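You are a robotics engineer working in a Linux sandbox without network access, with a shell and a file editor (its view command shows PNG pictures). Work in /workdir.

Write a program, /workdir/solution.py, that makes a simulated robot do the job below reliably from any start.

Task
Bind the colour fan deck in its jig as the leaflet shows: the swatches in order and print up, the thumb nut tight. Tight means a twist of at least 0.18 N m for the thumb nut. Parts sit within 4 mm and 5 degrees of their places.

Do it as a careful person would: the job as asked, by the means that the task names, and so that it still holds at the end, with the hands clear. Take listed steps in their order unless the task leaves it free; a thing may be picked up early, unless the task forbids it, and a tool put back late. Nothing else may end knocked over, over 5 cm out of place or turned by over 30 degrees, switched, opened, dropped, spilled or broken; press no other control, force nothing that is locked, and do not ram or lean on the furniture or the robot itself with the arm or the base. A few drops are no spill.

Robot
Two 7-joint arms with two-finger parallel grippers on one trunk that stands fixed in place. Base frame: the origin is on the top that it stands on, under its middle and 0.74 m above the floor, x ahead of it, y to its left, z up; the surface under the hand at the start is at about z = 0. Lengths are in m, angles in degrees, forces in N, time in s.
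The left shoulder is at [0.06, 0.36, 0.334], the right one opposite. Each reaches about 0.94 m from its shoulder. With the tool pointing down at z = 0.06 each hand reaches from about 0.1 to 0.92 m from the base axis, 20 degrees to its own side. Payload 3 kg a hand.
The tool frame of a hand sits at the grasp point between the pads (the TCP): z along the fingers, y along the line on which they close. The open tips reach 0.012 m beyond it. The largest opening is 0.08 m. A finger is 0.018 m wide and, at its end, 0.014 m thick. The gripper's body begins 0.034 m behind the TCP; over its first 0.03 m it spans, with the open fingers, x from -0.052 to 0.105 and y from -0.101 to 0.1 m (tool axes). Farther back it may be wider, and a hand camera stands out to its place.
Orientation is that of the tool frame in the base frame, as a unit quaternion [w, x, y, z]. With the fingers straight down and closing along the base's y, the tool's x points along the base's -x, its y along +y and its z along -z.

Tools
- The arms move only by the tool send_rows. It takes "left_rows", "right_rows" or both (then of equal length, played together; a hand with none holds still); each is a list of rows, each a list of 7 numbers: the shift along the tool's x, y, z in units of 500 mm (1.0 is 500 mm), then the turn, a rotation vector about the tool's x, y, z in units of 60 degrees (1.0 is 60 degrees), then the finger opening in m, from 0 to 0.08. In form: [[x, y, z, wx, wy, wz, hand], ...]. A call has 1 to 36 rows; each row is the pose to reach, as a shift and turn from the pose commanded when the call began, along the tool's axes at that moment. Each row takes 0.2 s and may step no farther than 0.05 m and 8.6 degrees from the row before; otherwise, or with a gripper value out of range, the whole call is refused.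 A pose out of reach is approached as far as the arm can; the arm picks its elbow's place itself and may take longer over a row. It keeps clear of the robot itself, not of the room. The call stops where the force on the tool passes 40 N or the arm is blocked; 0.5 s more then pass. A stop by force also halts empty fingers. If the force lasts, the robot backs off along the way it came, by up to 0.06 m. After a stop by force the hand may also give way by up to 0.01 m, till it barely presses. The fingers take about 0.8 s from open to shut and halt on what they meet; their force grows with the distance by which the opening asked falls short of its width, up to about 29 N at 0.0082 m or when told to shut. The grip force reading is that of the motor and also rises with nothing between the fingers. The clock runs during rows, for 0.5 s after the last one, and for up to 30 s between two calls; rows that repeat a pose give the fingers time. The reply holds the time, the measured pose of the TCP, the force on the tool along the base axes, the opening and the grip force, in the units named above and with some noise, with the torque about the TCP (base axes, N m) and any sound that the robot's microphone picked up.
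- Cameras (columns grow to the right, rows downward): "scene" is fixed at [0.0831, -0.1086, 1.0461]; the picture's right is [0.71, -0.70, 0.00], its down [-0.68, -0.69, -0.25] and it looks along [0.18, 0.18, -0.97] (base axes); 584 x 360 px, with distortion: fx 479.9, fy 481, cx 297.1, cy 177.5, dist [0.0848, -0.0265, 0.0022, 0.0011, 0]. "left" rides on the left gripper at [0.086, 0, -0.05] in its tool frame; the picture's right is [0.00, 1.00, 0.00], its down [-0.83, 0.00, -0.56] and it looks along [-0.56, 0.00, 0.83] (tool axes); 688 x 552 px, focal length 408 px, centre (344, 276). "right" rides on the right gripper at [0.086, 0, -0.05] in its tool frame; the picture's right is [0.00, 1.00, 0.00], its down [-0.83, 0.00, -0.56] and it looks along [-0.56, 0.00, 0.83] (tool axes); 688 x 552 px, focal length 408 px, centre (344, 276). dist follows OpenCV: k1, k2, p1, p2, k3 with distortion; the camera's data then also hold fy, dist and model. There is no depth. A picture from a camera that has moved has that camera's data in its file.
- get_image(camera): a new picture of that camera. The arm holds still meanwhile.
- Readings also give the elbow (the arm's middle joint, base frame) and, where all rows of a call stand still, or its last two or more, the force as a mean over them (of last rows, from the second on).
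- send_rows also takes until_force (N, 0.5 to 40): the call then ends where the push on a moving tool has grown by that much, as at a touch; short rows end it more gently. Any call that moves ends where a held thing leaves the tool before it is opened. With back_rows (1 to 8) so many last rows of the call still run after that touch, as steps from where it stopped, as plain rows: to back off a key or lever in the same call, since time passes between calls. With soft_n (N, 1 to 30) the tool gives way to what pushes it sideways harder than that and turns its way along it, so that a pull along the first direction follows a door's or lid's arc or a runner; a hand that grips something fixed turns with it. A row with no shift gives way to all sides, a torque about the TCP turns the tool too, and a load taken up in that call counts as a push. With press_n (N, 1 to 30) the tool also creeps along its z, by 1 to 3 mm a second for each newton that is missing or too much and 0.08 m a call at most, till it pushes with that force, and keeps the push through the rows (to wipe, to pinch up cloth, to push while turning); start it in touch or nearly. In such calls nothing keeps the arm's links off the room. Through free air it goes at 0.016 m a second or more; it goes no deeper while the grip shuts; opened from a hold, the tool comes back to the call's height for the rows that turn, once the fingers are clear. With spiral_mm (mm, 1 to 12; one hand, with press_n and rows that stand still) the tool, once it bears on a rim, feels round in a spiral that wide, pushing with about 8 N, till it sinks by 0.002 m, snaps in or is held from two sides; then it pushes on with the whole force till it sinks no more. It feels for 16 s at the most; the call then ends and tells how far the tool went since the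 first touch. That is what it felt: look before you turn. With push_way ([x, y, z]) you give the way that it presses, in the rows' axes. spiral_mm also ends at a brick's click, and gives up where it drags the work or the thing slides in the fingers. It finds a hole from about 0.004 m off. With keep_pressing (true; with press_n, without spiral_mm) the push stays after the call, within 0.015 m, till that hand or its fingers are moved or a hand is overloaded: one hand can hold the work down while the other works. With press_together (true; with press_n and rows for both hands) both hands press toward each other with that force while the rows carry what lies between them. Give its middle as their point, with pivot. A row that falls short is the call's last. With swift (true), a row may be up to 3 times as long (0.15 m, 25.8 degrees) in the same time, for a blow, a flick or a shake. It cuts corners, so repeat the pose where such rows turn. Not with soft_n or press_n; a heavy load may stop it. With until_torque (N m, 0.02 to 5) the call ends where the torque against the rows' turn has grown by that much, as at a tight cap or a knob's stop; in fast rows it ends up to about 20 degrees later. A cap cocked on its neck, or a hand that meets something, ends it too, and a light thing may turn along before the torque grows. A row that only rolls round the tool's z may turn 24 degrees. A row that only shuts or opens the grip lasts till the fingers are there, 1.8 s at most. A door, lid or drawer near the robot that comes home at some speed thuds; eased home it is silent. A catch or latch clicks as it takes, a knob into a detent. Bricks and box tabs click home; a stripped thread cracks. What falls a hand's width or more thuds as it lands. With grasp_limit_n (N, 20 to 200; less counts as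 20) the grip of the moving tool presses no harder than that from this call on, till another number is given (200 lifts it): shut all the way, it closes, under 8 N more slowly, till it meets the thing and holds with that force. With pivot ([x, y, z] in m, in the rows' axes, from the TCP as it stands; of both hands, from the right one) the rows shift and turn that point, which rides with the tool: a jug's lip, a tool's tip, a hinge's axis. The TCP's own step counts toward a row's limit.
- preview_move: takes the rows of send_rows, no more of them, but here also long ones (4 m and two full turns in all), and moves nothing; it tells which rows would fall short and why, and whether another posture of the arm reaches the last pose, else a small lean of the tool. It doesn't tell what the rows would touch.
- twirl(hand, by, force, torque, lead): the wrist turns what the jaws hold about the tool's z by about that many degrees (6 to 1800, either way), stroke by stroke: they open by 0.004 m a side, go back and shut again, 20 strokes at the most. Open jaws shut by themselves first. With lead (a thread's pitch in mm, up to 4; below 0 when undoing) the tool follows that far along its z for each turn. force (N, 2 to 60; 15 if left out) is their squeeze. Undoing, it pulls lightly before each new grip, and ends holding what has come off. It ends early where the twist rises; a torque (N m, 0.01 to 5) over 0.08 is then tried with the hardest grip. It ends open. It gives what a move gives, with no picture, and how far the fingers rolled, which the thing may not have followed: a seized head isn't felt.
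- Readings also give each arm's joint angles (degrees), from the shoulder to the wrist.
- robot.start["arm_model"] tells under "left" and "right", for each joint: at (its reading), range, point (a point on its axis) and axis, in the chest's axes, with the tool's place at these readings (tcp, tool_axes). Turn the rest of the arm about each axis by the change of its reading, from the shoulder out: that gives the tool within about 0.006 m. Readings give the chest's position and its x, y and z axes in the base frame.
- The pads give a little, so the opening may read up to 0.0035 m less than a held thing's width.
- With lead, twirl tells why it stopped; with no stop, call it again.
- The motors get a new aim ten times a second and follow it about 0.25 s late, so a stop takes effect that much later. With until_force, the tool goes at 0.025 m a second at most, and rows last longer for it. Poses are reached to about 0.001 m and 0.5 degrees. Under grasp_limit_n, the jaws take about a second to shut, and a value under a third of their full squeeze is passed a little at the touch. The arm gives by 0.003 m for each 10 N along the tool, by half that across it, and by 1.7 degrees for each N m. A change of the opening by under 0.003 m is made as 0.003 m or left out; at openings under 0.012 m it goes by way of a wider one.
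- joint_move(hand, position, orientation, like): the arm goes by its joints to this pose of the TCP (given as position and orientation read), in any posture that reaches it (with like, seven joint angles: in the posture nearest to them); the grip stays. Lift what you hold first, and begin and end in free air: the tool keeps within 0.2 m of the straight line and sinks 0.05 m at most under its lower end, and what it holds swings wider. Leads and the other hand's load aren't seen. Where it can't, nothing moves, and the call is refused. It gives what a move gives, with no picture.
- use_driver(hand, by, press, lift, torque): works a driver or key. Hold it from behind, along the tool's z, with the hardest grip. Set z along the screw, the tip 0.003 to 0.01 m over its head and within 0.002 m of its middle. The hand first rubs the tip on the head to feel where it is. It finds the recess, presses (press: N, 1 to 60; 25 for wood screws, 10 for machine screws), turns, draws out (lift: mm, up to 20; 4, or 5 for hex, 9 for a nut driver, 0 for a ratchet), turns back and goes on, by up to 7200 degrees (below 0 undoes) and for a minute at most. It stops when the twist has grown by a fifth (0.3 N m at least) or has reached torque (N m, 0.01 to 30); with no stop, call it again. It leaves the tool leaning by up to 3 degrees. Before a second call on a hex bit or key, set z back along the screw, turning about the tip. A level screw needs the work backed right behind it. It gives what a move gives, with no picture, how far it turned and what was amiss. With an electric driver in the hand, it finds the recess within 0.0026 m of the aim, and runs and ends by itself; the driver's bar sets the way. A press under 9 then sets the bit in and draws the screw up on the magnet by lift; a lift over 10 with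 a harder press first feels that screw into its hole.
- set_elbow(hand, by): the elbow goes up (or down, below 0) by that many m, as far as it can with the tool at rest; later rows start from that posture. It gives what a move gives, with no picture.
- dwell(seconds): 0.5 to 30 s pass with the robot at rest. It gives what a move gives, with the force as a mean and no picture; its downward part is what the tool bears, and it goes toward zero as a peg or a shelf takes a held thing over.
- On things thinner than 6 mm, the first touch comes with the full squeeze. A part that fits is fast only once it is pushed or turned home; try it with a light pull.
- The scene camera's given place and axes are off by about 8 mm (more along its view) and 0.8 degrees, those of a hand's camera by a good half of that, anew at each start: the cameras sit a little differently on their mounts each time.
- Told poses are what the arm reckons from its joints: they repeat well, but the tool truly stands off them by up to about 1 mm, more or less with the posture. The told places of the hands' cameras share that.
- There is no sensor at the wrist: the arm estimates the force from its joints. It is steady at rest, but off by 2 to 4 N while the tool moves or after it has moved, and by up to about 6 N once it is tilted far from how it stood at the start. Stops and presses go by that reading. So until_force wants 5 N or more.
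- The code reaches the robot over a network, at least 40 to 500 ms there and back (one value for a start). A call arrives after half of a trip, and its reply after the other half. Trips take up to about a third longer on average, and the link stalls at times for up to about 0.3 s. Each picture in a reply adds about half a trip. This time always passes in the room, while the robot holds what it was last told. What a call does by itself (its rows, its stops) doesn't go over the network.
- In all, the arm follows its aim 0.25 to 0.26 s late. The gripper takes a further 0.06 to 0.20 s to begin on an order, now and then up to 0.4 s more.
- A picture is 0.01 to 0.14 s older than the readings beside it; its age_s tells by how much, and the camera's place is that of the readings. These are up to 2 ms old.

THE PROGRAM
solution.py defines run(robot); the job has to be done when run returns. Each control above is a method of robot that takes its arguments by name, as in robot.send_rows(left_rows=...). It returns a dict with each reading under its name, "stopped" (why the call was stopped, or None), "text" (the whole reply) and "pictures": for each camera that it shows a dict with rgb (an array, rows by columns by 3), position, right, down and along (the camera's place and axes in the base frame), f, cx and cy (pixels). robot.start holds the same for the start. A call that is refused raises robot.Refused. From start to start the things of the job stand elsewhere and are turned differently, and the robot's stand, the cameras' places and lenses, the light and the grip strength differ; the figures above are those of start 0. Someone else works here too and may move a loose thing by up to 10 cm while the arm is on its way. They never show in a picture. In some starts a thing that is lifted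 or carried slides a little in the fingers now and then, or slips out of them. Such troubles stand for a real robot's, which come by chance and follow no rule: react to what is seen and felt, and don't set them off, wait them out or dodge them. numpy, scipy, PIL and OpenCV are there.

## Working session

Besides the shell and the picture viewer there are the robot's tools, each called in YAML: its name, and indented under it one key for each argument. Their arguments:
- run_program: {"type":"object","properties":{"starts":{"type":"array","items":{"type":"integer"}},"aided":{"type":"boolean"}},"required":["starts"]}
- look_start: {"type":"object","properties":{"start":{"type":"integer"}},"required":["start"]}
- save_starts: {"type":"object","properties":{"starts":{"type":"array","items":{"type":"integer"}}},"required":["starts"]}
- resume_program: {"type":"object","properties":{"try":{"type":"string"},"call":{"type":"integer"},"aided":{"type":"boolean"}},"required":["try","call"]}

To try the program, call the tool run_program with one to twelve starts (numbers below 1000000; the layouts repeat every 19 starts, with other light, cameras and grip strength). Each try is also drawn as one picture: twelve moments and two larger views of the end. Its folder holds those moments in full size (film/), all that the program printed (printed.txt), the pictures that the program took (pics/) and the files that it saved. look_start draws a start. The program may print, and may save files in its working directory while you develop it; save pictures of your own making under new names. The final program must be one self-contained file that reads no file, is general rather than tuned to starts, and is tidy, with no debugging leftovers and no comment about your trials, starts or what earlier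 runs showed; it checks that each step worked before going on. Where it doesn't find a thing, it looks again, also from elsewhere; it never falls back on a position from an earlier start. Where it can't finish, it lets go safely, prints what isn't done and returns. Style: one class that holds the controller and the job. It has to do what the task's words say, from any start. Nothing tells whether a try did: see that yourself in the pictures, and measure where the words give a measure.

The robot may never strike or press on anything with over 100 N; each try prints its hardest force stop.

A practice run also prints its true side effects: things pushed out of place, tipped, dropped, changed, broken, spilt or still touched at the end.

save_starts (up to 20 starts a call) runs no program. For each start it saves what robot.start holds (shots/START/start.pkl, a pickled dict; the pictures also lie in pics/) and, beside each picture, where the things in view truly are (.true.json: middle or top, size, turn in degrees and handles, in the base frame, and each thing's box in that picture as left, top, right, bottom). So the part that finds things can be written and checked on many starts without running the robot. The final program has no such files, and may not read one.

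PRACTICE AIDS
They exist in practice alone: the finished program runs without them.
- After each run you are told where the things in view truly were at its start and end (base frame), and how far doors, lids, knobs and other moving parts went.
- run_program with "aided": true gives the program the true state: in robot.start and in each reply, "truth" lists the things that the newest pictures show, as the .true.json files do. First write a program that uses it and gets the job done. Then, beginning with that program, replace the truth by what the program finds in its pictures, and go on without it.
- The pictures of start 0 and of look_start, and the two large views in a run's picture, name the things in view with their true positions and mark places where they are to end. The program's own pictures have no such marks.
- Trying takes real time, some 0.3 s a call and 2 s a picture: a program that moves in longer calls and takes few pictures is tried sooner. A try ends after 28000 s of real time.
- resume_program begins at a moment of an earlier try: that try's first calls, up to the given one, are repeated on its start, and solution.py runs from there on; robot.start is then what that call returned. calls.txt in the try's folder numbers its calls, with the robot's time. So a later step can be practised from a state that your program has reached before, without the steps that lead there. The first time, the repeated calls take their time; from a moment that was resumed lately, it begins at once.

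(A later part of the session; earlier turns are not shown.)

```bash
cd /workdir/dev; sed -n 860,1290p main.py
```

```text
        pits = (pit == ndimage.maximum_filter(pit, 9)) & (pit > 0.08) & (ndimage.minimum_filter(valid, 15) > 0)
        found = []
        for point in points[pits & (points[..., 0] < self.free_up_to(points[..., 1]) + 0.04)]:
            hole, face, inside, outside = (self.sample(view.rgb, self.project(view, point + spokes(24) * radius))
                                           for radius in (inner / 3, (inner + outer) / 2, outer - 0.002, outer + 0.003))
            colour = np.median(face, 0)
            depth = 1 - hole.mean() / (np.percentile(face.mean(1), 15) + 1)
            uneven = np.percentile(norm(np.r_[face, inside] - colour, axis=1), 80) / norm(colour + 1)
            rim = np.percentile(hue_gap(outside, colour) + 0.15 * (1 - outside.mean(1) / colour.mean()).clip(0), 25)
            # Glare on the metal washes its hue out.
            strange = (colour.max() < 240) * hue_gap(colour, part.colour) / (hue_gap(colour, WOOD) + 0.01)
            score = np.clip([depth / 0.4, rim / 0.04, 1.5 - uneven / 0.3, 2 - strange], 0, 1).prod()
            if score > 0.5:
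                pose, share = self.fit(part, frame(point), [view], (3, 3, 1, 0.1, 0.1, 0.01), (4, 2))
                if score * share > 0.5:
                    found.append((pose, score * share))
        return found

    def spot_standing(self, part, views, box=WORKSPACE):
        """The likeliest pose of a ring that stands on its rim, and its score (up to 1)."""
        radius, half = RINGS[part.shape][1], THICKNESS[part.shape] / 2
        points = self.top_view(views[0], radius + 0.002, 0.0015, box)[2]
        evidence, allowed = 1, self.terrain(part)(points) < SWATCH_TOP
        for view in views:
            pixels = self.project(view, points)
            evidence *= self.likeness(part, self.sample(cv2.GaussianBlur(view.rgb, (0, 0), 1), pixels))
            allowed &= ndimage.minimum_filter(self.sample(self.open_table(view), pixels), 13) > 0.99

        def pattern(x, y):
            block, far = within(x, y, (-radius, radius, -half, half)), np.hypot(x, y) / radius
            zones = ((block, 1), ((far < 1.4) & ~block, -0.3), (abs(far - 1.8) < 0.4, -3.7))
            return sum(weight * zone / zone.sum() for zone, weight in zones)

        pose, score = self.match(5 * evidence, points, 0.0015, pattern, 2.2 * radius, range(0, 180, 15), allowed)
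        return pose @ frame((0, -half, 0), roll=90), score

    def sightings(self, thing, views):
        """Poses where the pictures show the thing, the most credible first."""
        found = []
        for view in views:
            if thing.shape in RINGS:
                found += self.spot_rings(thing, view, THICKNESS[thing.shape] + 0.002)
                found += self.spot_rings(thing, view, self.seat(thing)[2, 3], self.around(self.jig.pose[:3, 3], 0.08))
                pose, score = self.spot_standing(thing, [view])
                if score > 0.55:
                    found.append((pose, score / 3))
            elif thing.shape == "jig":
                found += self.spot_jig(view)
            else:
                pose, score = self.spot(thing, view)
                if score > 0.35:
                    pose, share = self.fit(thing, pose, [view], FLAT, (8, 4, 3))
                    found.append((self.right_way_round(thing, pose, [view]), score * (0.5 + share)))
        if thing.shape in RINGS:
            found = [(pose, score + 0.3 * sum(other for at, other in found if gap(pose, at)[0] < 0.008))
                     for pose, score in found]
        poses = []
        for pose, score in sorted(found, key=lambda item: -item[1]):
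            if all(gap(pose, kept)[0] > 0.015 for kept in poses):
                poses.append(pose)
        return poses

    def survey(self, shift=0.0):
        """Pictures of the whole table from above."""
        stations = (("right", 0.24, -0.08), ("right", 0.40, -0.36), ("right", 0.42, -0.10),
                    ("left", 0.24, 0.18), ("left", 0.42, 0.16), ("left", 0.36, 0.52))
        return [self.look_at(hand, np.array([x - shift, y + shift, 0]), 0.46) for hand, x, y in stations]

    def note_places(self, views):
        """Notes where the plates and the jig are; the back cover may hide some of the jig."""
        for thing in [part for part in self.parts if part.shape not in RINGS] + [self.jig]:
            thing.pose = next(iter(self.sightings(thing, views)), None)

    def find_boards(self):
        """Places the two drying boards by the rows in which the strips lie on them."""
        strips = [frame(self.middle(part) * (1, 1, 0), yaw_of(part.pose))
                  for part in self.parts if part.shape == "strip" and part.pose is not None]

        def fits(board, strip):
            return max(0.012 - norm(carry(board, BOARD_SLOTS) - strip[:3, 3], axis=1).min(), 0)

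        while strips and len(self.boards) < 2:
            self.boards.append(max((strip @ frame(slot) for strip in strips for slot in BOARD_SLOTS),
                                   key=lambda board: sum(fits(board, strip) for strip in strips)))
            strips = [strip for strip in strips if not fits(self.boards[-1], strip)]

    def map_clutter(self, views):
        """Maps how high things foreign to the job stand: the pots, the dark arch and the leaflets."""
        x, y = np.meshgrid(np.arange(*WORKSPACE[:2], CELL), np.arange(*WORKSPACE[2:], CELL), indexing="ij")

        def carve(masks, heights):
            taken, seen = True, False
            for (view, mask), z in product(zip(views, masks), heights):
                pixels = self.project(view, np.stack([x, y, np.full_like(x, z)], -1))
                valid = self.sample(view.clear, pixels) > 0.99
                taken, seen = taken & (~valid | (self.sample(mask, pixels) > 0.5)), seen | valid
            return taken, seen

        broad, dark = [], []
        for view in views:
            rgb = cv2.GaussianBlur(view.rgb, (0, 0), 1.5)
            foreign = np.float32(hue_gap(rgb, WOOD) > 0.06)
            for thing in [self.jig] + self.parts:
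                if thing.pose is not None:
                    self.blot(foreign, view, carry(thing.pose, self.corners(thing)))
            broad.append(ndimage.grey_closing(ndimage.grey_opening(foreign, 7), 9))
            dark.append(ndimage.grey_dilation(ndimage.grey_opening(foreign * self.likeness(self.parts[0], rgb), 5), 9))
        taken, seen = carve(broad, (0.005, 0.025))
        bulky = ndimage.uniform_filter(np.float32(taken & (x > NEAREST_LEAFLET)), 11) > 0.42
        self.frontier = ndimage.minimum_filter1d(np.where(bulky, x, WORKSPACE[1]).min(0), 7) - 0.012
        bars = np.all(carve(dark, (ARCH_TOP - 0.005,)), 0) & (ndimage.uniform_filter(np.float32(taken), 15) < 0.5)
        heights = np.maximum(POT_TOP * (taken & seen), ARCH_TOP * ndimage.binary_opening(bars, np.ones((1, 18))))
        self.clutter = np.where(x < self.frontier, ndimage.maximum_filter(heights, 3),
                                (x - self.frontier) / LEAFLET_SLOPE)

    def by_handiness(self, point):
        return sorted(HANDS, key=lambda hand: abs(norm(point[:2] - self.arm[hand]["point"][0, :2]) - 0.52))

    def views_of(self, point, distance, sides, count):
        """That many pictures of a point, from the first sides that the handier arm can look from."""
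        for hand in self.by_handiness(point):
            views = []
            for yaws, leans in sides:
                with suppress(OutOfReach):
                    views.append(self.look_at(hand, point, distance, yaws, leans))
                if len(views) == count:
                    return views
        raise OutOfReach("neither camera gets a view")

    def silhouette(self, part, start, views):
        """The pose, however tilted, in which a plate best covers its colour in the pictures."""
        maps = [(2 * ndimage.grey_closing(self.likeness(part, view.rgb), 7) - 1) * self.open_table(view)
                for view in views]
        face = patch((NEAR_END - MIDDLE, FAR_END - MIDDLE, -HALF_WIDTH, HALF_WIDTH), 0, 24, 8) * (0.96, 0.88, 0)
        spread = np.array([0.02, 0.02, 0.015, 12, 25, 60])
        trials = self.random.normal((*carry(start, (MIDDLE, 0, 0.008)), yaw_of(start), 0, 0), spread, (6000, 6))
        for shrink in 0.5 * 0.72 ** np.arange(12):
            turns = Rotation.from_euler("ZYX", trials[:, 3:], degrees=True).as_matrix()
            points, score = trials[:, None, :3] + face @ turns.mT, 0
            for view, evidence in zip(views, maps):
                sight = trials[:, :3] - self.camera(view)[:3, 3]
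                far = norm(sight, axis=1)
                area = (abs((turns[:, :, 2] * sight).sum(1)) / far + 0.1) / far ** 2
                score += area * self.sample(evidence, self.project(view, points)).mean(1)
            best = trials[np.argsort(-score)[:60]]
            trials = np.r_[best, self.random.normal(np.repeat(best, 25, 0), shrink * spread)]
        return frame(best[0, :3], *best[0, 3:]) @ frame((-MIDDLE, 0, THICKNESS[part.shape] / 2))

    def measure_ring(self, part, guess, views):
        """A ring's pose from close pictures: lying near the guess, on the post, or on its rim; else None."""
        found = [item for view in views
                 for item in self.spot_rings(part, view, guess[2, 3], self.around(guess[:3, 3], 0.13))]
        if found:
            start = max(found, key=lambda item: item[1] - 5 * gap(item[0], guess)[0])[0]
            pose, share = self.fit(part, start, views, (10, 10, 6, 2, 2, 0.1), (8, 6, 4, 3))
            if share > 0.5:
                return pose
        pose, share = best_of(self.fit(part, raised(self.seat(part), height), views, ON_POST, (6, 4, 3))
                              for height in (0, 0.004, 0.008))
        if share > 0.45 and any(self.likeness(part, self.colours(view, pose, spokes(24) * 0.008)).sum() > 12
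                                for view in views):
            return pose
        pose, score = self.spot_standing(part, views, self.around(guess[:3, 3], 0.07))
        return pose if score > 0.55 else None

    def measure_plate(self, part, guess, views):
        """A plate's pose from close pictures, or None where they do not show it near the guess."""
        start, score = self.spot(part, views[-1], self.around(guess[:3, 3], 0.22))
        if score < 0.05:
            return None
        pose, share = self.fit(part, start, views, LOOSE, (16, 8, 4, 3))
        if share < 0.9:
            tilted = self.silhouette(part, start, views)
            pose, share = best_of([(pose, share), self.fit(part, tilted, views, LOOSE, (16, 8, 4, 3))])
        if share < 0.5:
            return None
        pose = pose if pose[2, 2] > 0 else overturned(pose)
        lying = self.resting(part, pose, self.terrain(part))
        if gap(pose, lying)[0] < 0.004 and gap(pose, lying)[1] < 12:
            # Shadows look like the dark cover, so what it lies on tells its tilt better.
            lying, agreeing = self.fit(part, lying, views, UNTILTED, (8, 4, 3))
            pose = lying if agreeing > share - (0.15 if part.shape == "cover" else 0.03) else pose
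        upper, under = (self.right_way_round(part, side, views) for side in (pose, overturned(pose)))
        return upper if self.print_on_top(part, upper, views) else under

    def inspect(self, part, guess):
        """Looks closely from two sides at where the part is thought to be. Returns whether it is there."""
        point = carry(guess, (0 if part.shape in RINGS else MIDDLE, 0, 0))
        point[2] = min(point[2], 0.03)
        sides = [((yaw, 0.6 * yaw), leans) for leans in ((-5, -15), (15, -50)) for yaw in (-70, 70, 180, -180, 0)]
        views = self.views_of(point, 0.23, sides, 2)
        pose = (self.measure_ring if part.shape in RINGS else self.measure_plate)(part, guess, views)
        if pose is not None:
            part.pose = pose
        for other in self.parts:
            if other.shape == "strip" and other is not part and not other.done and other.pose is not None:
                if norm(self.middle(other) - point) < 0.11:
                    seen, share = self.fit(other, other.pose, views, LOOSE, (30, 16, 8, 4, 3))
                    other.pose = seen if share > 0.65 else other.pose
        return pose is not None

    def search(self, part):
        """Finds a part anew: where it was, around there, then all over the table."""
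        def guesses():
            if part.pose is not None:
                with suppress(OutOfReach):
                    views = self.views_of(self.middle(part) * (1, 1, 0), 0.38, [((0, -40, 40), (-34, -20))], 1)
                    yield from self.sightings(part, views)[:2]
                yield self.resting(part, part.pose, self.terrain(part))
            for shift in (0.03, -0.04):
                yield from self.sightings(part, self.survey(shift))[:3]

        for guess in guesses():
            with suppress(OutOfReach):
                if self.inspect(part, guess):
                    return
        part.pose = None
        raise Setback(f"the {part.name} is nowhere to be seen")

    # -------------------------------------------------------------- choosing a grasp

    def seat(self, part, hand=None):
        """Where the part belongs, as that hand has seen the jig."""
        top = JIG_BED_TOP + sum(THICKNESS[shape] for _, shape, _ in PARTS[:self.rank(part) + 1])
        return self.jig_seen_by.get(hand, self.jig.pose) @ frame((*self.post, top))

    @staticmethod
    def rank(part):
        return [name for name, _, _ in PARTS].index(part.name)

    def on_post(self, part, pose=None):
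        if part.shape == "cover" or not self.parts[0].done:
            return False
        x, y, z = (inv(self.jig.pose) @ (part.pose if pose is None else pose))[:3, 3]
        return norm((x, y) - self.post) < 0.005 and z - THICKNESS[part.shape] < POST_TOP - 0.001

    def in_place(self, part, hand=None, tilt=3.5):
        """Whether the part's measured pose is the one it should end in."""
        off = inv(self.seat(part, hand)) @ part.pose
        turned = 0 if part.shape in RINGS else abs(yaw_of(off))
        return norm(off[:2, 3]) < 0.003 and abs(off[2, 3]) < 0.0038 and tilt_of(off) < tilt and turned < 3.5

    @staticmethod
    def over(pose, grasp):
        """The tool pose that holds a part at carrying height over the given pose."""
        return raised(pose @ grasp, CARRY_HEIGHT - pose[2, 3] + FAR_END * max(-pose[2, 0], 0))

    @staticmethod
    def grasp(along, yaw, lean, width, depth, cost=0.0, direct=False, face=np.eye(4), spare=0.008, skew=0):
        """A way to hold a part, the fingertips so deep below a face; with a direct one it can be fitted.

        With a skew the hand comes down rolled by that angle, and the jaws turn the part square as they shut.
        """
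        tip = FINGERTIP * np.cos(np.radians(lean)) + 0.007 * abs(np.sin(np.radians(lean)))
        return SimpleNamespace(pose=face @ downward((along, 0, tip - depth), yaw, lean) @ frame(roll=skew), skew=skew,
                               width=width, depth=depth, opening=width + spare, cost=cost, direct=direct)

    def grasps(self, part):
        """The ways to take a part from its top side."""
        thickness = THICKNESS[part.shape]
        if part.shape in RINGS:
            return [self.grasp(0, yaw, lean, 2 * RINGS[part.shape][1], thickness - 0.0015, abs(lean) / 8, lean > -30)
                    for yaw in range(0, 360, 15) for lean in (0, 10, -18, -33)]
        by_edges = product((-0.004, 0.01, 0.027, 0.034, 0.042, 0.051, 0.06, 0.068, 0.085, 0.1), (0, 180),
                           (0, -10, -20, -35, 10, 20), (thickness + 0.003, thickness - 0.0006))
        grasps = [self.grasp(along, yaw, lean, 2 * HALF_WIDTH, depth,
                             abs(along - 0.042) / 0.02 + (abs(lean) / 12 if depth > thickness else 1.5 + abs(lean) / 5),
                             yaw == 0 and -30 < lean < 15 and 0.02 < along < 0.07)
                  for along, yaw, lean, depth in by_edges
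                  if part.shape == "strip" or (along > 0.055 and (lean >= 0 if yaw else lean <= 0))]
        if part.shape == "cover":
            grasps += [self.post_grasp(yaw, lean) for yaw in range(0, 360, 30) for lean in (0, 20, -20, -40)]
        return grasps

    def post_grasp(self, yaw, lean):
        return self.grasp(0, yaw, lean, POST_WIDTH, 0.019, abs(lean) / 15 + 0.3 * abs(np.sin(np.radians(yaw))), True,
                          frame((0, 0, POST_LENGTH)), 0.022)

    def righting_grasps(self, part):
        """The ways to take a plate that lies on its print or stands on edge, so that the other hand can take over."""
        grasps = [grasp for grasp in self.grasps(part) if grasp.width > POST_WIDTH]
        for grasp in grasps:
            grasp.pose, grasp.direct = overturned(np.eye(4)) @ grasp.pose, False
        thickness = THICKNESS[part.shape]
        by_faces = product((0.018, 0.077, 0.101) if part.shape == "cover" else (-0.006, 0.018, 0.077, 0.101),
                           (1, -1), ((1, 0), (1, 20), (1, 40), (-1, -35)), (0, 18, -18))
        for along, side, (camera_out, lean), skew in by_faces:
            edge = frame((0, side * HALF_WIDTH, -thickness / 2), roll=-90 * side)
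            grasps.append(self.grasp(along, 90 + 90 * camera_out * np.sign(along - MIDDLE), lean, thickness, 0.018,
                                     2 + abs(lean) / 30 + abs(skew) / 15, False, edge, 0.022, skew))
        return grasps

    @staticmethod
    @cache
    def surface(shape, step):
        """Points all over those faces of a shape that may be uppermost."""
        def square(x, y, half):
            return x - half, x + half, y - half, y + half

        if shape == "board":
            faces = [(BOARD_BOX, BOARD_TOP)] + [(rib, RIB_TOP) for rib in BOARD_RIBS]
        elif shape == "jig":
            faces = [(JIG_BOX, JIG_BASE_TOP), (JIG_BED, JIG_BED_TOP)]
            faces += [(square(x, y, 0.004), top) for x, y, top in JIG_PINS]
        else:
            box = square(0, 0, RINGS[shape][1]) if shape in RINGS else PLATE
            faces = [(box, 0), (box, -THICKNESS[shape])]
            if shape == "cover":
                faces += [(square(0, 0, POST_WIDTH / 2), z) for z in np.arange(POST_LENGTH, 0, -step)]
        points = np.concatenate([patch(box, z, *np.int32(np.diff(box)[::2] / step) + 2) for box, z in faces])
        return points[norm(points[:, :2], axis=1) < RINGS[shape][1]] if shape in RINGS else points

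    def terrain(self, without=None):
        """A function that tells how high the things on the table stand at given places."""
        def cells(points):
            index = np.int32((points[..., :2] - WORKSPACE[::2] + CELL / 2) / GRAIN)
            return tuple(np.moveaxis(np.clip(index, 0, np.subtract(heights.shape, 1)), -1, 0))

        heights = np.kron(self.clutter, np.ones((round(CELL / GRAIN),) * 2))
        things = [(thing.shape, thing.pose) for thing in [self.jig] + self.parts
                  if thing is not without and thing.pose is not None]
        for shape, pose in things + [("board", board) for board in self.boards]:
            points = carry(pose, self.surface(shape, GRAIN / 1.5))
            np.maximum.at(heights, cells(points), points[:, 2])
        return lambda points: heights[cells(points)]

    @staticmethod
    @cache
    def hand_shell(width, opening):
        """The undersides of the hand and its fingers, each with the overlap that counts as blocked."""
        def fingers(margin):
            one = np.r_[patch((-0.008 - margin, 0.008 + margin, width / 2 + 0.002, opening / 2 + 0.013 + margin),
                              FINGERTIP, 6, 6),
                        patch((-0.01 - margin, 0.01 + margin, width / 2, opening / 2 + 0.024 + margin), -0.012, 6, 8)]
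            return np.r_[one, one * (1, -1, 1)]

        body = np.r_[patch((-0.02, 0.02, -0.104, 0.104), -0.031, 7, 32),
                     patch((-0.033, 0.033, -0.104, 0.104), -0.055, 11, 32),
                     patch((-0.055, -0.03, -0.028, 0.028), -0.042, 5, 9),
                     patch((0.072, 0.108, -0.021, 0.021), -0.033, 7, 8)]
        return (body, 0.005), (fingers(0), 0.0015), (fingers(0.003), 0.08)

    def crowding(self, heights, tool, grasp):
        """A cost for how far the open hand in this pose reaches into the things around."""
        cost = 0.0
        for points, limit in self.hand_shell(grasp.width, grasp.opening):
            points = carry(tool, points)
            cost += BLOCKED * np.sqrt(max((heights(points) - points[:, 2]).max(), 0) / limit)
        return cost

    def resting(self, part, pose, heights):
        """The pose in which the part comes to rest when it is laid down level at that place."""
        level = frame((*pose[:2, 3], 0), yaw_of(pose))
        under = self.surface(part.shape, 0.004) * (1, 1, 0)
        along, across, z = linprog((BALANCE[part.shape], 0, 1), -under - (0, 0, 1), -heights(carry(level, under)),
                                   bounds=(-1, 1)).x
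        pitch, roll = np.degrees(np.arctan((-along, across)))
        return level @ frame((0, 0, z), 0, pitch, roll) @ frame((0, 0, THICKNESS[part.shape]))

    def effort(self, hand, pose, grasps):
        """For each grasp, the cost of the arm's posture with the part in this pose."""
        return self.postures(hand, [pose @ grasp.pose for grasp in grasps],
                             [self.over(pose, grasp.pose) for grasp in grasps])[1]

    def fitting_cost(self, hand, part, grasps, heights):
        """For each grasp, the cost of bringing the part to its place with it."""
        seat = self.seat(part)
        cost = self.effort(hand, seat, grasps)
        cost += [self.crowding(heights, raised(seat, 0.004) @ grasp.pose, grasp) if grasp.direct else np.inf
                 for grasp in grasps]
        return cost

    def choose_grasp(self, part):
        """The best hand and grasp, and whether it serves for fitting; None where the fingers have no room."""
        heights, grasps, options = self.terrain(part), self.grasps(part), []
        if part.shape not in RINGS:
            grasps += self.righting_grasps(part)
        grasps = [grasp for grasp in grasps if tilt_of(part.pose @ grasp.pose) > 125]
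        for grasp in grasps:
            grasp.crowding = self.crowding(heights, part.pose @ grasp.pose, grasp)
        grasps = [grasp for grasp in grasps if grasp.crowding < BLOCKED]
        for hand in HANDS if grasps else ():
            cost = self.effort(hand, part.pose, grasps) + [grasp.cost + grasp.crowding for grasp in grasps]
            for tool in [tool for used, tool in part.tried if used == hand]:
                steps = np.array([inv(tool) @ part.pose @ grasp.pose for grasp in grasps])
                alike = (norm(steps[:, :3, 3], axis=1) < 0.012) & (steps[:, 2, 2] > 0.96)
                cost += alike * (1 + 2 * (steps[:, 0, 0] > 0.95))
            if part.shape in RINGS:
                onward = np.array([0 if grasp.direct else np.inf for grasp in grasps])
            else:
                onward = self.fitting_cost(hand, part, grasps, heights)
            cost += np.minimum(onward + self.awkwardness(hand, part), REGRASP) + 0.3 * (self.tool(hand)[2, 3] > 0.5)
            pick = cost.argmin()
            options.append(((hand, grasps[pick], onward[pick] + self.awkwardness(hand, part) < REGRASP), -cost[pick]))
        return best_of([(None, -1e6)] + options)[0]

    def awkwardness(self, hand, part):
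        """What it costs this arm to hold a ring over the post, however it is turned."""
        upright = [grasp for grasp in self.grasps(part) if tilt_of(grasp.pose) > 179]
        return self.effort(hand, self.seat(part), upright[::3]).min() if part.shape in RINGS else 0.0

    def free_places(self, part):
        """Poses, with costs, in which the held part can be laid down: on a board, or else where it was."""
        heights = self.terrain(part)
        places = [] if self.on_post(part, part.taken_from) else [(part.taken_from, 35)]
        plain = sorted((grasp for grasp in self.grasps(part) if grasp.direct), key=lambda grasp: grasp.cost)[:24:2]
        onward = {hand: self.fitting_cost(hand, part, plain, heights) for hand in HANDS}
        for board, slot in product(self.boards, BOARD_SLOTS):
            if part.shape in RINGS:
                turns = [frame((0, 0, BOARD_TOP + THICKNESS[part.shape]), yaw) for yaw in (0, 180)]
            else:
                turns = [frame(yaw=yaw) @ frame((-MIDDLE, 0, SWATCH_TOP)) for yaw in (0, 180)]
            for place in board @ frame(slot) @ turns:
                under = carry(place, self.surface(part.shape, 0.004))
                if heights(under).max() < under[:, 2].min() + 0.001:
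                    cost = min((self.effort(hand, place, plain) + onward[hand]).min() for hand in HANDS)
                    places.append((place, min(cost, 20)))
        crowding = [self.crowding(heights, place @ part.grasp.pose, part.grasp) for place, _ in places]
        return [(place, cost + more) for (place, cost), more in zip(places, crowding) if more < 3 * BLOCKED]

    def choose_shift(self, part):
        """The shift along the table that brings the part to where the fingers have room."""
        heights = self.terrain(part)
        body = self.surface(part.shape, 0.004)
        body = carry(part.pose, body + 0.1 * (body.mean(0) - body) * (0.3, 1, 0))
        body = body[heights(body) < body[:, 2] + 0.002]
        plain = [grasp for grasp in self.grasps(part) if tilt_of(grasp.pose) > 179]
        feet = [arm["point"][0, :2] for arm in self.arm.values()]
        options = []
        for way in carry(frame(yaw=yaw_of(part.pose)), spokes(24)):
            path = body + np.arange(1, 31)[:, None, None] * 0.005 * way
```

```bash
cd /workdir/dev; sed -n 1290,1704p main.py
```

```text
            path = body + np.arange(1, 31)[:, None, None] * 0.005 * way
            snags = np.maximum.accumulate((heights(path) > path[..., 2] + 0.002).sum(1))
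            for steps in (4, 7, 10, 16, 22, 30):
                if snags[steps - 1] and steps > 4:
                    break
                shift = steps * 0.005 * way
                place = self.resting(part, frame(shift) @ part.pose, heights)
                cost = min(grasp.cost / 3 + self.crowding(heights, place @ grasp.pose, grasp) for grasp in plain)
                cost += 4 * np.sqrt(snags[steps - 1]) + steps / 10 + tilt_of(place) / 10 + self.random.uniform(0, 0.5)
                cost += 60 * max(0.24 - norm((self.middle(part) + shift)[:2] - feet, axis=1).min(), 0)
                # A part that stands on edge is to fall on its back.
                options.append((shift, -cost - 6 * (abs(part.pose[2, 2]) < 0.45) * (part.pose[:3, 2] @ way)))
        return best_of(options)[0]

    # ---------------------------------------------------------------------- handling

    def drag(self, part):
        """Slides or tips a part that cannot be gripped toward a freer place, under the shut fingertips."""
        shift, heights = self.choose_shift(part), self.terrain(part)
        shift *= 0.05 / max(norm(shift), 0.05)
        body, shut = carry(part.pose, self.surface(part.shape, 0.002)), self.grasp(0, 0, 0, 0, 0, spare=0)
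        tools, penalties = [], []
        for offset, yaw, lean in product((0,) if part.shape in RINGS else (0, -0.025, 0.025, 0.05),
                                         range(0, 360, 30), (0, -30, 15)):
            tool = downward(carry(part.pose, (BALANCE[part.shape] + offset, 0, -THICKNESS[part.shape] / 2)),
                            yaw_of(part.pose) + yaw, lean)
            x, y, z = carry(inv(tool), body).T
            tools.append(tool @ frame((0, 0, z[within(x, y, (-0.008, 0.008, -0.013, 0.013))].min() - FINGERTIP)))
            penalties.append(abs(offset) / 0.012 + abs(lean) / 15 + 200 * (tools[-1] - tool)[2, 3] + max(
                self.crowding(heights, frame(share * shift) @ tools[-1], shut) for share in (0, 0.3, 0.6, 1)))
        for hand in self.by_handiness(self.middle(part)):
            with suppress(OutOfReach):
                tool = tools[self.go_above(hand, tools, [raised(tool, 0.13 - tool[2, 3]) for tool in tools], penalties)]
                break
        else:
            raise OutOfReach(f"no arm gets at the {part.name}")
        self.set_fingers(hand, 0.0)
        if self.move(hand, raised(tool, 0.008), 0.005, until_force=8):
            self.move(hand, raised(tool, -0.004), 0.002, until_force=5)
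            self.move(hand, frame(shift) @ self.aim[hand], 0.002, press_n=6, push_way=(-tool[2, :3]).tolist(),
                      until_force=18)
        self.aim[hand] = self.tool(hand)
        self.move(hand, raised(self.aim[hand], 0.02), 0.005)
        self.rise(hand)

    def come_down(self, hand, part, grasp, clearance=0.0):
        """Lowers the open fingers round the part, to that far short of the grasp."""
        goal = part.pose @ grasp.pose @ frame((0, 0, -clearance))
        if not clearance:
            self.settle(hand, goal @ frame((0, 0, -grasp.depth - 0.007)))
        if not self.move(hand, goal, 0.005, until_force=8):
            if gap(goal, self.tool(hand))[0] > min(grasp.depth / 2, 0.004):
                raise Setback(f"something is in the way beside the {part.name}")
            self.move(hand, raised(self.aim[hand], 0.0005))

    def watch(self, part, views, expected):
        """Updates the part's pose from the pictures taken on the way down to it."""
        spread = {"strip": (5, 5, 3, 1.5, 1.5, 3), "cover": (3, 3, 0.2, 0.1, 0.1, 2)}.get(
            part.shape, (5, 5, 2, 0.5, 0.5, 0.01))
        pose, share = self.fit(part, part.pose, views[-1:], spread, (20, 10, 5, 3))
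        if len(views) > 1:
            together, agreeing = self.fit(part, part.pose, views, spread, (10, 5, 3))
            pose = together if agreeing > 0.8 * share else pose
        if share < 0.45 or gap(pose, expected)[0] > 0.008 or gap(pose, expected)[1] > 8:
            raise Setback(f"the {part.name} is no longer where it was")
        if len(views) == 1 and part.shape == "strip" and not self.print_on_top(part, pose, views):
            raise Setback(f"the {part.name} lies the other way up")
        part.pose = pose

    def grip(self, hand, part, grasp):
        """Comes down on the part, watching it unless it is seen edge on, and shuts the fingers on it."""
        self.opening[hand] = grasp.opening
        self.move(hand, self.aim[hand], rest=2)
        views, part.taken_from = [], part.pose
        for clearance in (grasp.depth + 0.012, 0.0, None):
            if not self.by_faces(grasp):
                views.append(self.look(hand))
                self.watch(part, views, part.taken_from)
            if clearance is not None:
                self.come_down(hand, part, grasp, clearance)
        if gap(part.pose @ grasp.pose, self.tool(hand))[0] > 0.005:
            raise Setback(f"the {part.name} has shifted under the hand")
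        self.shut_on(hand, part, grasp)

    @staticmethod
    def by_faces(grasp):
        return grasp.width == THICKNESS["strip"]

    def shut_on(self, hand, part, grasp):
        in_hand = frame(roll=grasp.skew) @ inv(self.tool(hand)) @ part.pose
        self.set_fingers(hand, 0.0)
        if not self.holds(hand, grasp):
            self.set_fingers(hand, grasp.opening)
            raise Setback(f"the fingers have missed the {part.name}")
        self.held[hand], part.in_hand, part.grasp = part, in_hand, grasp

    def lift(self, hand):
        """Lifts the held part to carrying height; one that hangs on the post is levelled first."""
        part = self.held[hand]
        if self.on_post(part):
            level = frame(part.pose[:3, 3], yaw_of(part.pose), 0, 180 * (part.pose[2, 2] < 0))
            self.move(hand, level @ inv(part.in_hand), 0.003)
        self.move(hand, raised(self.aim[hand], 0.02), 0.005, rest=0)
        self.move(hand, self.over(part.pose, inv(part.in_hand)), 0.02, rest=0)

    def hand_over(self, giver):
        """Passes a plate to the other hand, which takes it from the print side."""
        part, taker = self.held[giver], self.other(giver)
        # Hands that meet at right angles need more room than those that face each other.
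        apart, lean = (0.07, 10) if self.by_faces(part.grasp) else (0.019, 0)
        along = next(at for at in (0.068, 0.027, 0.1, -0.005) if abs(at - inv(part.in_hand)[0, 3]) > apart)
        grasp = self.grasp(along, 180 * (along > MIDDLE), lean, 2 * HALF_WIDTH, 0.008, spare=0.02)
        if part.shape == "cover" and along < MIDDLE:
            grasp = self.post_grasp(0, lean)
        places = [frame((x, y, 0.32), 0, pitch, -90 if taker == "left" else 90) @ frame((-MIDDLE, 0, 0))
                  for x, y, pitch in product((0.4, 0.48), (0, -0.1, 0.1), range(0, 360, 45))]
        offers, takes = [place @ inv(part.in_hand) for place in places], [place @ grasp.pose for place in places]
        back = frame((0, 0, -0.12))
        giving, cost = self.postures(giver, offers, offers)
        taking, more = self.postures(taker, takes, [take @ back for take in takes])
        room = np.array([self.clearances(taker, angles[None], beside)[0, 0] for angles, beside in zip(taking, giving)])
        pick = np.argmin(cost + more + 100 * np.maximum(SWING_ROOM - room, 0))
        self.park(taker, giving[pick])
        self.travel(giver, giving[pick])
        self.travel(taker, taking[pick])
        self.settle(giver, offers[pick])
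        self.remeasure_in_hand(giver, self.look(giver))
        self.opening[taker] = grasp.opening
        for distance in (0.07, 0.03):
            self.settle(taker, part.pose @ grasp.pose @ frame((0, 0, -distance)))
            self.remeasure_in_hand(giver, self.look(taker))
        try:
            self.move(taker, part.pose @ grasp.pose, 0.004, until_force=9)
            self.shut_on(taker, part, grasp)
            self.let_go(giver)
        finally:
            idle = taker if self.held[taker] is None else giver
            self.move(idle, self.aim[idle] @ back, 0.01)
        return taker

    def remeasure_in_hand(self, hand, view):
        """Updates how the held part sits between the fingers. Returns whether the picture shows that."""
        part, tool = self.held[hand], view.tool if view.hand == hand else self.tool(hand)
        if self.by_faces(part.grasp) and view.hand == hand:
            return False
        if part.shape in RINGS:
            spread = (2, 1, 0.5, 1, 2, 0.01)
        else:
            spread = (4, 0.5, 4, 0.2, 6, 0.2) if self.by_faces(part.grasp) else (2, 1, 1.5, 1, 4, 3)
        results = []
        for pitch, reach in [(0, 12)] + [(pitch, 50) for pitch in (0, 12, -12, 24, -24, 40, -40)]:
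            guess = tool @ frame(pitch=pitch) @ part.in_hand
            pose, share = self.fit(part, guess, [view], spread, np.geomspace(reach, 3, 4).round(), tool)
            results.append((pose, share - abs(pitch) / 200))
            if share > 0.85:
                break
        pose, share = best_of(results)
        if share > 0.4:
            part.pose, part.in_hand = pose, inv(tool) @ pose
        return share > 0.4

    @staticmethod
    def pivoted(part):
        """Whether the part has tilted between the fingers by more than the wrist can make up for."""
        return tilt_of(part.grasp.pose @ part.in_hand) > 13

    def remeasure_jig(self, views):
        """Updates where this hand finds the jig: each arm reckons its own place a little differently."""
        hand = views[0].hand
        guess = self.jig_seen_by.get(hand, self.jig.pose)
        pose, share = best_of(self.fit(self.jig, frame((*guess[:2, 3], 0), yaw_of(guess)), views, FIXED, reaches)
                              for reaches in ((6, 3), (16, 8, 4, 3)))
        if share > 0.55:
            self.jig.pose = self.jig_seen_by[hand] = pose
        return share > 0.55

    def bring_over(self, hand, places, penalties):
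        """Carries the held part over the easiest of these places, and returns that one."""
        grasp = inv(self.held[hand].in_hand)
        pick = self.go_above(hand, [place @ grasp for place in places], [self.over(place, grasp) for place in places],
                             penalties)
        self.move(hand, self.aim[hand])
        return places[pick]

    def bring_to_jig(self, hand):
        """Carries the held part over its place; a ring is turned so that the camera sees the jig's label."""
        part, heights = self.held[hand], self.terrain(self.held[hand])
        places = [self.seat(part, hand) @ frame(yaw=yaw) for yaw in range(0, 360, 20 if part.shape in RINGS else 360)]
        tools = [place @ inv(part.in_hand) for place in places]
        self.bring_over(hand, places, [tool[0, 0] + self.crowding(heights, tool, part.grasp) for tool in tools])

    def put_aside(self, hand):
        """Lays the held part down on a free place, or else right below."""
        part = self.held[hand]
        places = self.free_places(part)
        try:
            if not places:
                raise OutOfReach("there is no free place")
            place = self.bring_over(hand, *zip(*places))
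            self.remeasure_in_hand(hand, self.look(hand))
            # A part that has tilted far in the fingers is levelled by what it is laid on.
            tool = place @ (part.grasp.pose if self.pivoted(part) else inv(part.in_hand))
        except OutOfReach:
            tool = raised(self.aim[hand], FINGERTIP - self.aim[hand][2, 3])
        if self.move(hand, raised(tool, 0.004), 0.004, until_force=12):
            self.move(hand, raised(tool, -0.001), 0.001, until_force=6)
        self.let_go(hand)
        self.rise(hand)

    def line_up(self, hand, height, aside):
        """Holds the part with its underside at that height over its place; returns the tool's seated pose."""
        part, view = self.held[hand], self.look(hand)
        if not self.remeasure_in_hand(hand, view) or self.pivoted(part):
            raise Setback(f"the {part.name} sits askew in the fingers")
        self.remeasure_jig([view])
        seat = self.seat(part, hand)
        if part.shape in RINGS:
            seat = frame(seat[:3, 3], yaw_of(part.pose))
        seated = frame(carry(frame(yaw=yaw_of(view.tool)), aside)) @ seat @ inv(part.in_hand)
        self.settle(hand, raised(seated, height + THICKNESS[part.shape] - seat[2, 3]))
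        return seated

    def lower(self, hand):
        """Takes the held part down over the post and between the pins, as far as it goes unturned."""
        part = self.held[hand]
        stack = self.seat(part)[2, 3] - THICKNESS[part.shape]
        height = (JIG_PINS[-1][2] if part.shape == "cover" else POST_TOP) + 0.003
        self.line_up(hand, height + 0.003, np.zeros(3))
        for aside in PROBES:
            seated = self.line_up(hand, height, np.r_[aside, 0] / 1000)
            start = self.aim[hand]
            # The fingertips stop just short of the stack, the nut where the thread begins.
            tips = carry(seated, [(x, 0, FINGERTIP) for x in (-0.007, 0.007)])[:, 2].min()
            end = raised(seated, POST_TOP - THREAD_LEAD_IN - stack if part.shape == "nut"
                         else max(stack + 0.0008 - tips, 0.0))
            entered = self.move(hand, raised(start, max(-0.009, end[2, 3] - start[2, 3])), 0.001, 0,
                                until_force=10 if part.shape in RINGS else 6)
            if entered:
                self.move(hand, end, 0.003, until_force=9)
            self.remeasure_in_hand(hand, self.look(hand))
            short = part.pose[2, 3] - self.seat(part)[2, 3] - (end - seated)[2, 3]
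            if short < 0.0025 and tilt_of(part.pose) < 6:
                return
            if entered and self.on_post(part):
                height = part.pose[2, 3] - THICKNESS[part.shape] + 0.003
            self.move(hand, raised(seated, height + 0.003 - stack), 0.003, rest=2)
        raise Setback(f"the {part.name} does not go down to its place")

    def twirl(self, hand, degrees, torque):
        """Turns the nut on, stroke by stroke. Returns whether its twist rose to that torque."""
        self.held[hand] = None
        self.reading = self.robot.twirl(hand=hand, by=degrees, force=20, torque=torque, lead=THREAD_PITCH)
        self.aim[hand], self.opening[hand] = self.tool(hand), self.reading[hand + "_opening"]
        return "rose to the torque" in (self.reading["stopped"] or "")

    def centre_on(self, hand, nut):
        """Sets the open hand upright around the nut on the post."""
        view = self.look(hand)
        guess = frame((view.tool @ nut.in_hand)[:3, 3])
        nut.pose = self.fit(nut, guess, [view], ON_POST, (20, 10, 5, 3))[0]
        self.settle(hand, downward(nut.pose[:3, 3] + (0, 0, 0.0005), yaw_of(self.aim[hand]) + 180))
        nut.in_hand = inv(self.aim[hand]) @ nut.pose

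    def tighten(self, hand):
        """Runs the nut down the thread until it bears on the collar and withstands the proof torque."""
        nut = self.held[hand]
        self.move(hand, raised(self.aim[hand], -0.002), 0.001, until_force=6)
        if tilt_of(self.aim[hand]) < 178:
            self.let_go(hand)
            self.centre_on(hand, nut)
        for _ in range(10):
            left = (nut.pose - self.seat(nut))[2, 3] * 1000
            self.twirl(hand, int(np.clip(360 * left / THREAD_PITCH, 240, 1080)), NUT_TORQUE)
            self.centre_on(hand, nut)
            if (nut.pose - self.seat(nut))[2, 3] < 0.002 and self.twirl(hand, 30, PROOF_TORQUE):
                self.twirl(hand, 40, NUT_TORQUE)
                return
        raise Setback("the thumb nut does not get tight")

    def confirm(self, hand, part):
        """Draws the hand back and looks whether the part lies in its place."""
        self.move(hand, raised(self.aim[hand], 0.135 - self.aim[hand][2, 3]), 0.02, rest=2)
        views = [self.look(hand)]
        if part.shape == "cover":
            views.append(self.look_at(hand, self.jig.pose[:3, 3], 0.21, (0, -20, 20), (-15,)))
        part.pose, part.done = self.seat(part, hand), True
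        self.remeasure_jig(views)
        spread = ON_POST if part.shape in RINGS else (1.5, 1.5, 0.3, 0.5, 0.3, 3)
        part.pose, share = self.fit(part, self.seat(part, hand), views, spread, (8, 4, 3))
        part.done = share > 0.4 and self.in_place(part, hand)
        if not part.done:
            raise Setback(f"the {part.name} does not lie in its place")

    # ---------------------------------------------------------------------- the job

    def prepare(self):
        """Finds the jig and the parts, and calibrates the cameras."""
        views = []
        for shift in (0.0, 0.04, -0.04):
            views += self.survey(shift)
            self.note_places(views)
            if self.jig.pose is not None:
                break
        else:
            raise Setback("the jig is nowhere to be seen")
        for hand in HANDS:
            self.calibrate(hand)
        self.note_places(views)
        self.find_boards()
        self.map_clutter(views)
        for part in self.parts:
            if part.shape in RINGS:
                part.pose = next(iter(self.sightings(part, views)), None)
        self.map_clutter(views)
        for yaws in ((0, -20, 20), (-70, -45), (70, 45)):
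            with suppress(OutOfReach):
                if self.remeasure_jig(self.views_of(self.jig.pose[:3, 3], 0.22, [(yaws, (-15, -25))], 1)):
                    return

    def take(self, part):
        """Grips the part. Returns the hand and whether the grasp serves for fitting, or None twice."""
        for _ in range(8):
            choice = self.choose_grasp(part)
            if choice is None:
                break
            hand, grasp, direct = choice
            part.tried.append((hand, part.pose @ grasp.pose))
            with suppress(OutOfReach):
                self.go_above(hand, [part.pose @ grasp.pose], [self.over(part.pose, grasp.pose)])
                part.misses += 1
                self.grip(hand, part, grasp)
                part.tried, part.misses = [], 0
                return hand, direct
        return None, None

    def fetch(self, part):
        """Takes the part and fits it, or else brings it to where it can be taken better."""
        hand, direct = self.take(part) if part.misses < 2 or self.on_post(part) else (None, None)
        if hand is None:
            part.tried, part.misses = [], 0
            return self.drag(part)
        if part.shape != "nut" or not self.on_post(part):
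            self.lift(hand)
            if not direct:
                return self.put_aside(self.hand_over(hand) if tilt_of(part.grasp.pose) < 120 else hand)
            self.bring_to_jig(hand)
            self.lower(hand)
        if part.shape == "nut":
            self.tighten(hand)
        else:
            self.let_go(hand)
        return self.confirm(hand, part)

    def mend_stack(self, part):
        """Refits the part below this one if it has been knocked out of its place. Returns whether it had."""
        below = self.parts[self.rank(part) - 1]
        if part.shape == "cover" or self.on_post(part):
            return False
        if not self.inspect(below, self.seat(below)) or self.in_place(below, tilt=8):
            below.pose = self.seat(below)
            return False
        below.done = False
        self.mend_stack(below)
        self.install(below)
        return True

    def install(self, part):
        """Brings one part to its place, finding it anew after each setback."""
        lost = part.pose is None
        for attempt in range(20):
            try:
                needs_close_look = attempt or part.shape != "strip"
                if lost or (needs_close_look and not self.inspect(part, part.pose)):
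                    self.search(part)
                part.done, lost = part.shape != "nut" and self.in_place(part), False
                if not part.done and not (attempt and self.mend_stack(part)):
                    self.fetch(part)
            except Setback as setback:
                if part.pose is None:
                    raise
                print(f"Trying again: {setback}.")
                self.free_hands()
                lost = True
            if part.done:
                return
        raise Setback(f"the {part.name} could not be fitted")

    def free_hands(self):
        for hand in HANDS:
            if self.held[hand]:
                with suppress(Setback):
                    self.put_aside(hand)
            if self.opening[hand] == 0:
                self.let_go(hand)
            self.rise(hand)

    def run(self):
        try:
            self.prepare()
            for part in self.parts:
                if not part.done:
                    self.install(part)
                if part.shape == "cover":
                    self.post = (self.post + (inv(self.jig.pose) @ part.pose)[:2, 3]) / 2
            print("The fan deck is bound.")
        except (Setback, self.robot.Refused) as trouble:
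            print(f"Stopped: {trouble}. Not done:", ", ".join(part.name for part in self.parts if not part.done))
        self.free_hands()
        for hand in HANDS:
            with suppress(Setback):
                self.park(hand)


def run(robot):
    FanDeckBinder(robot).run()
```

```bash
cd /workdir/dev; cat s.sh l.sh v.sh; cat hooks.py; cat x_log.py; cat build.py; ls ../runs | tail -15
```

```text
#!/bin/bash
# s.sh run [from to width] : the events of a run
/workdir/dev/l.sh $1 ${2:-0} ${3:-99999} ${4:-170} | grep -E "STOP|REFUSED|SETBACK|== |preview|grasp|shift|INSPECTED|INJECT|hand_over|put_aside|Error|line [0-9]+|END|SKIP" | sed -E 's/ clock.*//; s/\(left hand\)|\(right hand\)//; s/; the commanded.*//; s/ op 0.* STOP/ STOP/'
#!/bin/bash
# l.sh run from to : log between call numbers, shortened
awk -v a=$2 -v b=$3 '/^   #/{n=substr($1,2)+0} n>=a && n<=b' /workdir/runs/$1/log.txt | grep -v -E "^ - park|look (left|right)$" | sed -E "s/'until_force': /uf/; s/send_ //; s/ +/ /g; s/STOP stopped in row/STOP/; s/the force on the tool changed.*/FORCE/; s/ swatch//; s/vs truth/T/" | cut -c1-${4:-170}
#!/bin/bash
# v.sh run cols scale n1 n2 ... : montage of logged views
d=/workdir/runs/$1; c=$2; s=$3; shift 3; f=""
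for n in "$@"; do f="$f $d/v$(printf %04d $n).png"; done
python3 /workdir/dev/mont.py /tmp/a.png $c $s $f


# ======================= development hooks (never in the final file) =======================
import pickle as _pk, time as _time, traceback as _tb, base64 as _b64, zlib as _zl
np.set_printoptions(suppress=True, linewidth=200)
_T = {}


def _log(*a):
    with open("log.txt", "a") as f:
        f.write(" ".join(map(str, a)) + "\n")


def _p(pose):
    e = Rotation.from_matrix(pose[:3, :3]).as_euler("ZYX", degrees=True)
    return "[%.1f %.1f %.1f | %.1f %.1f %.1f]" % (*(pose[:3, 3] * 1000), *e)


class _Proxy:
    def __init__(s, robot):
        s.r, s.n, s.start, s.Refused, s.clock = robot, 0, robot.start, robot.Refused, 0

    def __getattr__(s, name):
        def call(**kw):
            s.n += 1
            try:
                out = getattr(s.r, name)(**kw)
            except s.Refused as e:
                s.n -= 1
                _log("   #%d %s REFUSED %s %s" % (s.n, name, e, {k: np.round(v, 3).tolist() for k, v in kw.items() if k in ("position", "like")}))
                raise
            for t in out.get("truth") or []:
                _T[t["name"]] = t
            s.clock = out.get("clock", s.clock)
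            hand = kw.get("hand") or ("left" if "left_rows" in kw else "right")
            if name == "preview_move":
                if "fall short" in out["text"]:
                    _log("   #%d preview %s" % (s.n, out["text"][:300]))
            elif name != "get_image":
                extra = {k: v for k, v in kw.items() if not k.endswith("rows") and k not in ("hand", "position", "orientation", "like")}
                _log("   #%d %.0fs %s %s %s at %s F %s op %.4f g %.0f %s %s" % (
                    s.n, s.clock, name[:5], hand[0], extra or "", (np.array(out[hand + "_position"]) * 1000).round(1), out[hand + "_force"],
                    out[hand + "_opening"], out[hand + "_grip_force"], ("STOP " + out["stopped"][:110]) if out["stopped"] else "",
                    [l for l in out["text"].split("\n") if "sound" in l or "heard" in l] or ""))
                if name == "joint_move":
                    d = np.array(out[hand + "_joint angles"]) - kw["like"]
                    if abs(d).max() > 6:
                        _log("      POSTURE differs", d.round(), np.round(kw["like"]))
                if name == "twirl" or "spiral_mm" in kw or "press_n" in kw or "until_torque" in kw:
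                    _log("      TEXT", " / ".join(l for l in out["text"].split("\n") if not l.startswith(("left_", "right_", "chest", "clock")))[:700], out[hand + "_wrist_torque"])
            return out
        return call


def _wrap(name, after=None, before=None):
    old = getattr(FanDeckBinder, name)

    def new(self, *a, **k):
        if before:
            before(self, *a, **k)
        try:
            out = old(self, *a, **k)
        except Setback as e:
            if not getattr(e, "logged", 0):
                e.logged = 1
                _log("SETBACK in", name, e)
            raise
        if after:
            after(self, out, *a, **k)
        return out
    setattr(FanDeckBinder, name, new)


def _state(self):
    st = {k: v for k, v in self.__dict__.items() if k != "robot"}
    return _zl.compress(_pk.dumps(st), 1)


_light = _state


def _looked(self, view, hand):
    view.n = self.robot.n
    cv2.imwrite("v%04d.png" % view.n, np.uint8(np.clip(view.rgb / self.gain[hand], 0, 255).round())[..., ::-1])
    _pk.dump(({k: (np.packbits(v > 0) if k == "clear" else v) for k, v in view.__dict__.items() if k != "rgb"}, _light(self), dict(_T)), open("v%04d.pkl" % view.n, "wb"))
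    _log("   #%d look %s" % (view.n, hand))


def _fitted(self, out, thing, guess, views, spread, *a):
    pose, share = out
    true = ""
    if thing.name in _T:
        t = _T[thing.name]
        mid = carry(pose, (MIDDLE if thing.shape in ("strip", "cover") else 0, 0, -THICKNESS[thing.shape] / 2))
        true = "vs truth %s" % ((mid - t["centre"]) * 1000).round(1)
    _log("  fit %s v%s %s share %.2f moved %.1f mm %.1f deg %s" % (thing.name, [v.n for v in views], _p(pose), share, gap(pose, guess)[0] * 1000, gap(pose, guess)[1], true))


def _mark(self, part):
    _log("== install", part.name, "call", self.robot.n, "clock", self.robot.clock, "real %.0f cpu %.0f" % (_time.time() - _T0, _time.process_time()))
    open("state%04d.bin" % self.robot.n, "wb").write(_state(self))


def _step(name):
    def before(self, *a, **k):
        _log(" -", name, *[getattr(x, "name", x) for x in a if isinstance(x, str) or hasattr(x, "name")], "call", self.robot.n)
        if name in ("screw_on",):
            open("state%04d.bin" % self.robot.n, "wb").write(_state(self))
    return before


_wrap("look", _looked)
_wrap("fit", _fitted)
_wrap("install", None, _mark)
_wrap("choose_grasp", lambda s, o, *a: _log("  grasp", o and (o[0], _p(o[1].pose), "crowd %.1f" % o[1].crowding, "direct" if o[2] else "REGRASP")))
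_wrap("choose_shift", lambda s, o, p: _log("  shift", (o * 1000).round(), "of", _p(p.pose)))
_wrap("inspect", lambda s, o, p, g: _log("  INSPECTED", p.name, o and _p(p.pose), "view", s.robot.n))
_wrap("calibrate", lambda s, o, h: _log("  calibrated", h, _p(s.mount_error[h])))
_wrap("remeasure_in_hand", lambda s, o, h, *a: _log("  in hand", _p(s.held[h].in_hand)))
for _n in _STEPS:
    if hasattr(FanDeckBinder, _n):
        _wrap(_n, None, _step(_n))


def run(robot):
    global _T0
    _T0 = _time.time()
    proxy = _Proxy(robot)
    try:
        if _RESUME:
            b = FanDeckBinder.__new__(FanDeckBinder)
            b.__dict__.update(_pk.loads(_zl.decompress(_b64.b64decode(_RESUME))))
            b.robot = proxy
            for p in b.parts:
                if not hasattr(p, "misses"):
                    p.taken_from, p.tried, p.misses = None, [], 0
            proxy.n = _CALL
            _resumed(b)
        else:
            FanDeckBinder(proxy).run()
    except BaseException:
        _log(_tb.format_exc())
        print("CRASH", _tb.format_exc()[-300:])
    _log("END calls", proxy.n, "clock", proxy.clock, "real %.0f cpu %.0f" % (_time.time() - _T0, _time.process_time()))
_print = print
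def print(*a):
    _print(*a); _log(*a)
#!/usr/bin/env python3
"""build.py [run call [extra.py]] : solution.py = main.py + hooks (+ resumed state)"""
import sys, base64
a=sys.argv[1:]
src=open('/workdir/dev/main.py').read()
head='\n\n_STEPS = "survey inspect search grip lift bring_over lower tighten confirm put_aside hand_over drag".split()\n'
if len(a)>=2:
    head+='_RESUME = %r\n_CALL = %d\n'%(base64.b64encode(open(f'/workdir/runs/{a[0]}/state{int(a[1]):04d}.bin','rb').read()).decode(),int(a[1]))
    head+='def _resumed(b):\n    FanDeckBinder.prepare = lambda s: None\n    b.run()\n'
else: head+='_RESUME = None\n'
out=src+head+open('/workdir/dev/hooks.py').read()
if len(a) in (1,3): out+='\n'+open(a[-1]).read()
open('/workdir/solution.py','w').write(out)
compile(out,'solution.py','exec')
028_start9
029_start12
029_start3
029_start5
029_start8
030_start2
031_start10
032_start20
032_start21
032_start23
032_start24
032_start26
032_start27
032_start33
032_start34
```

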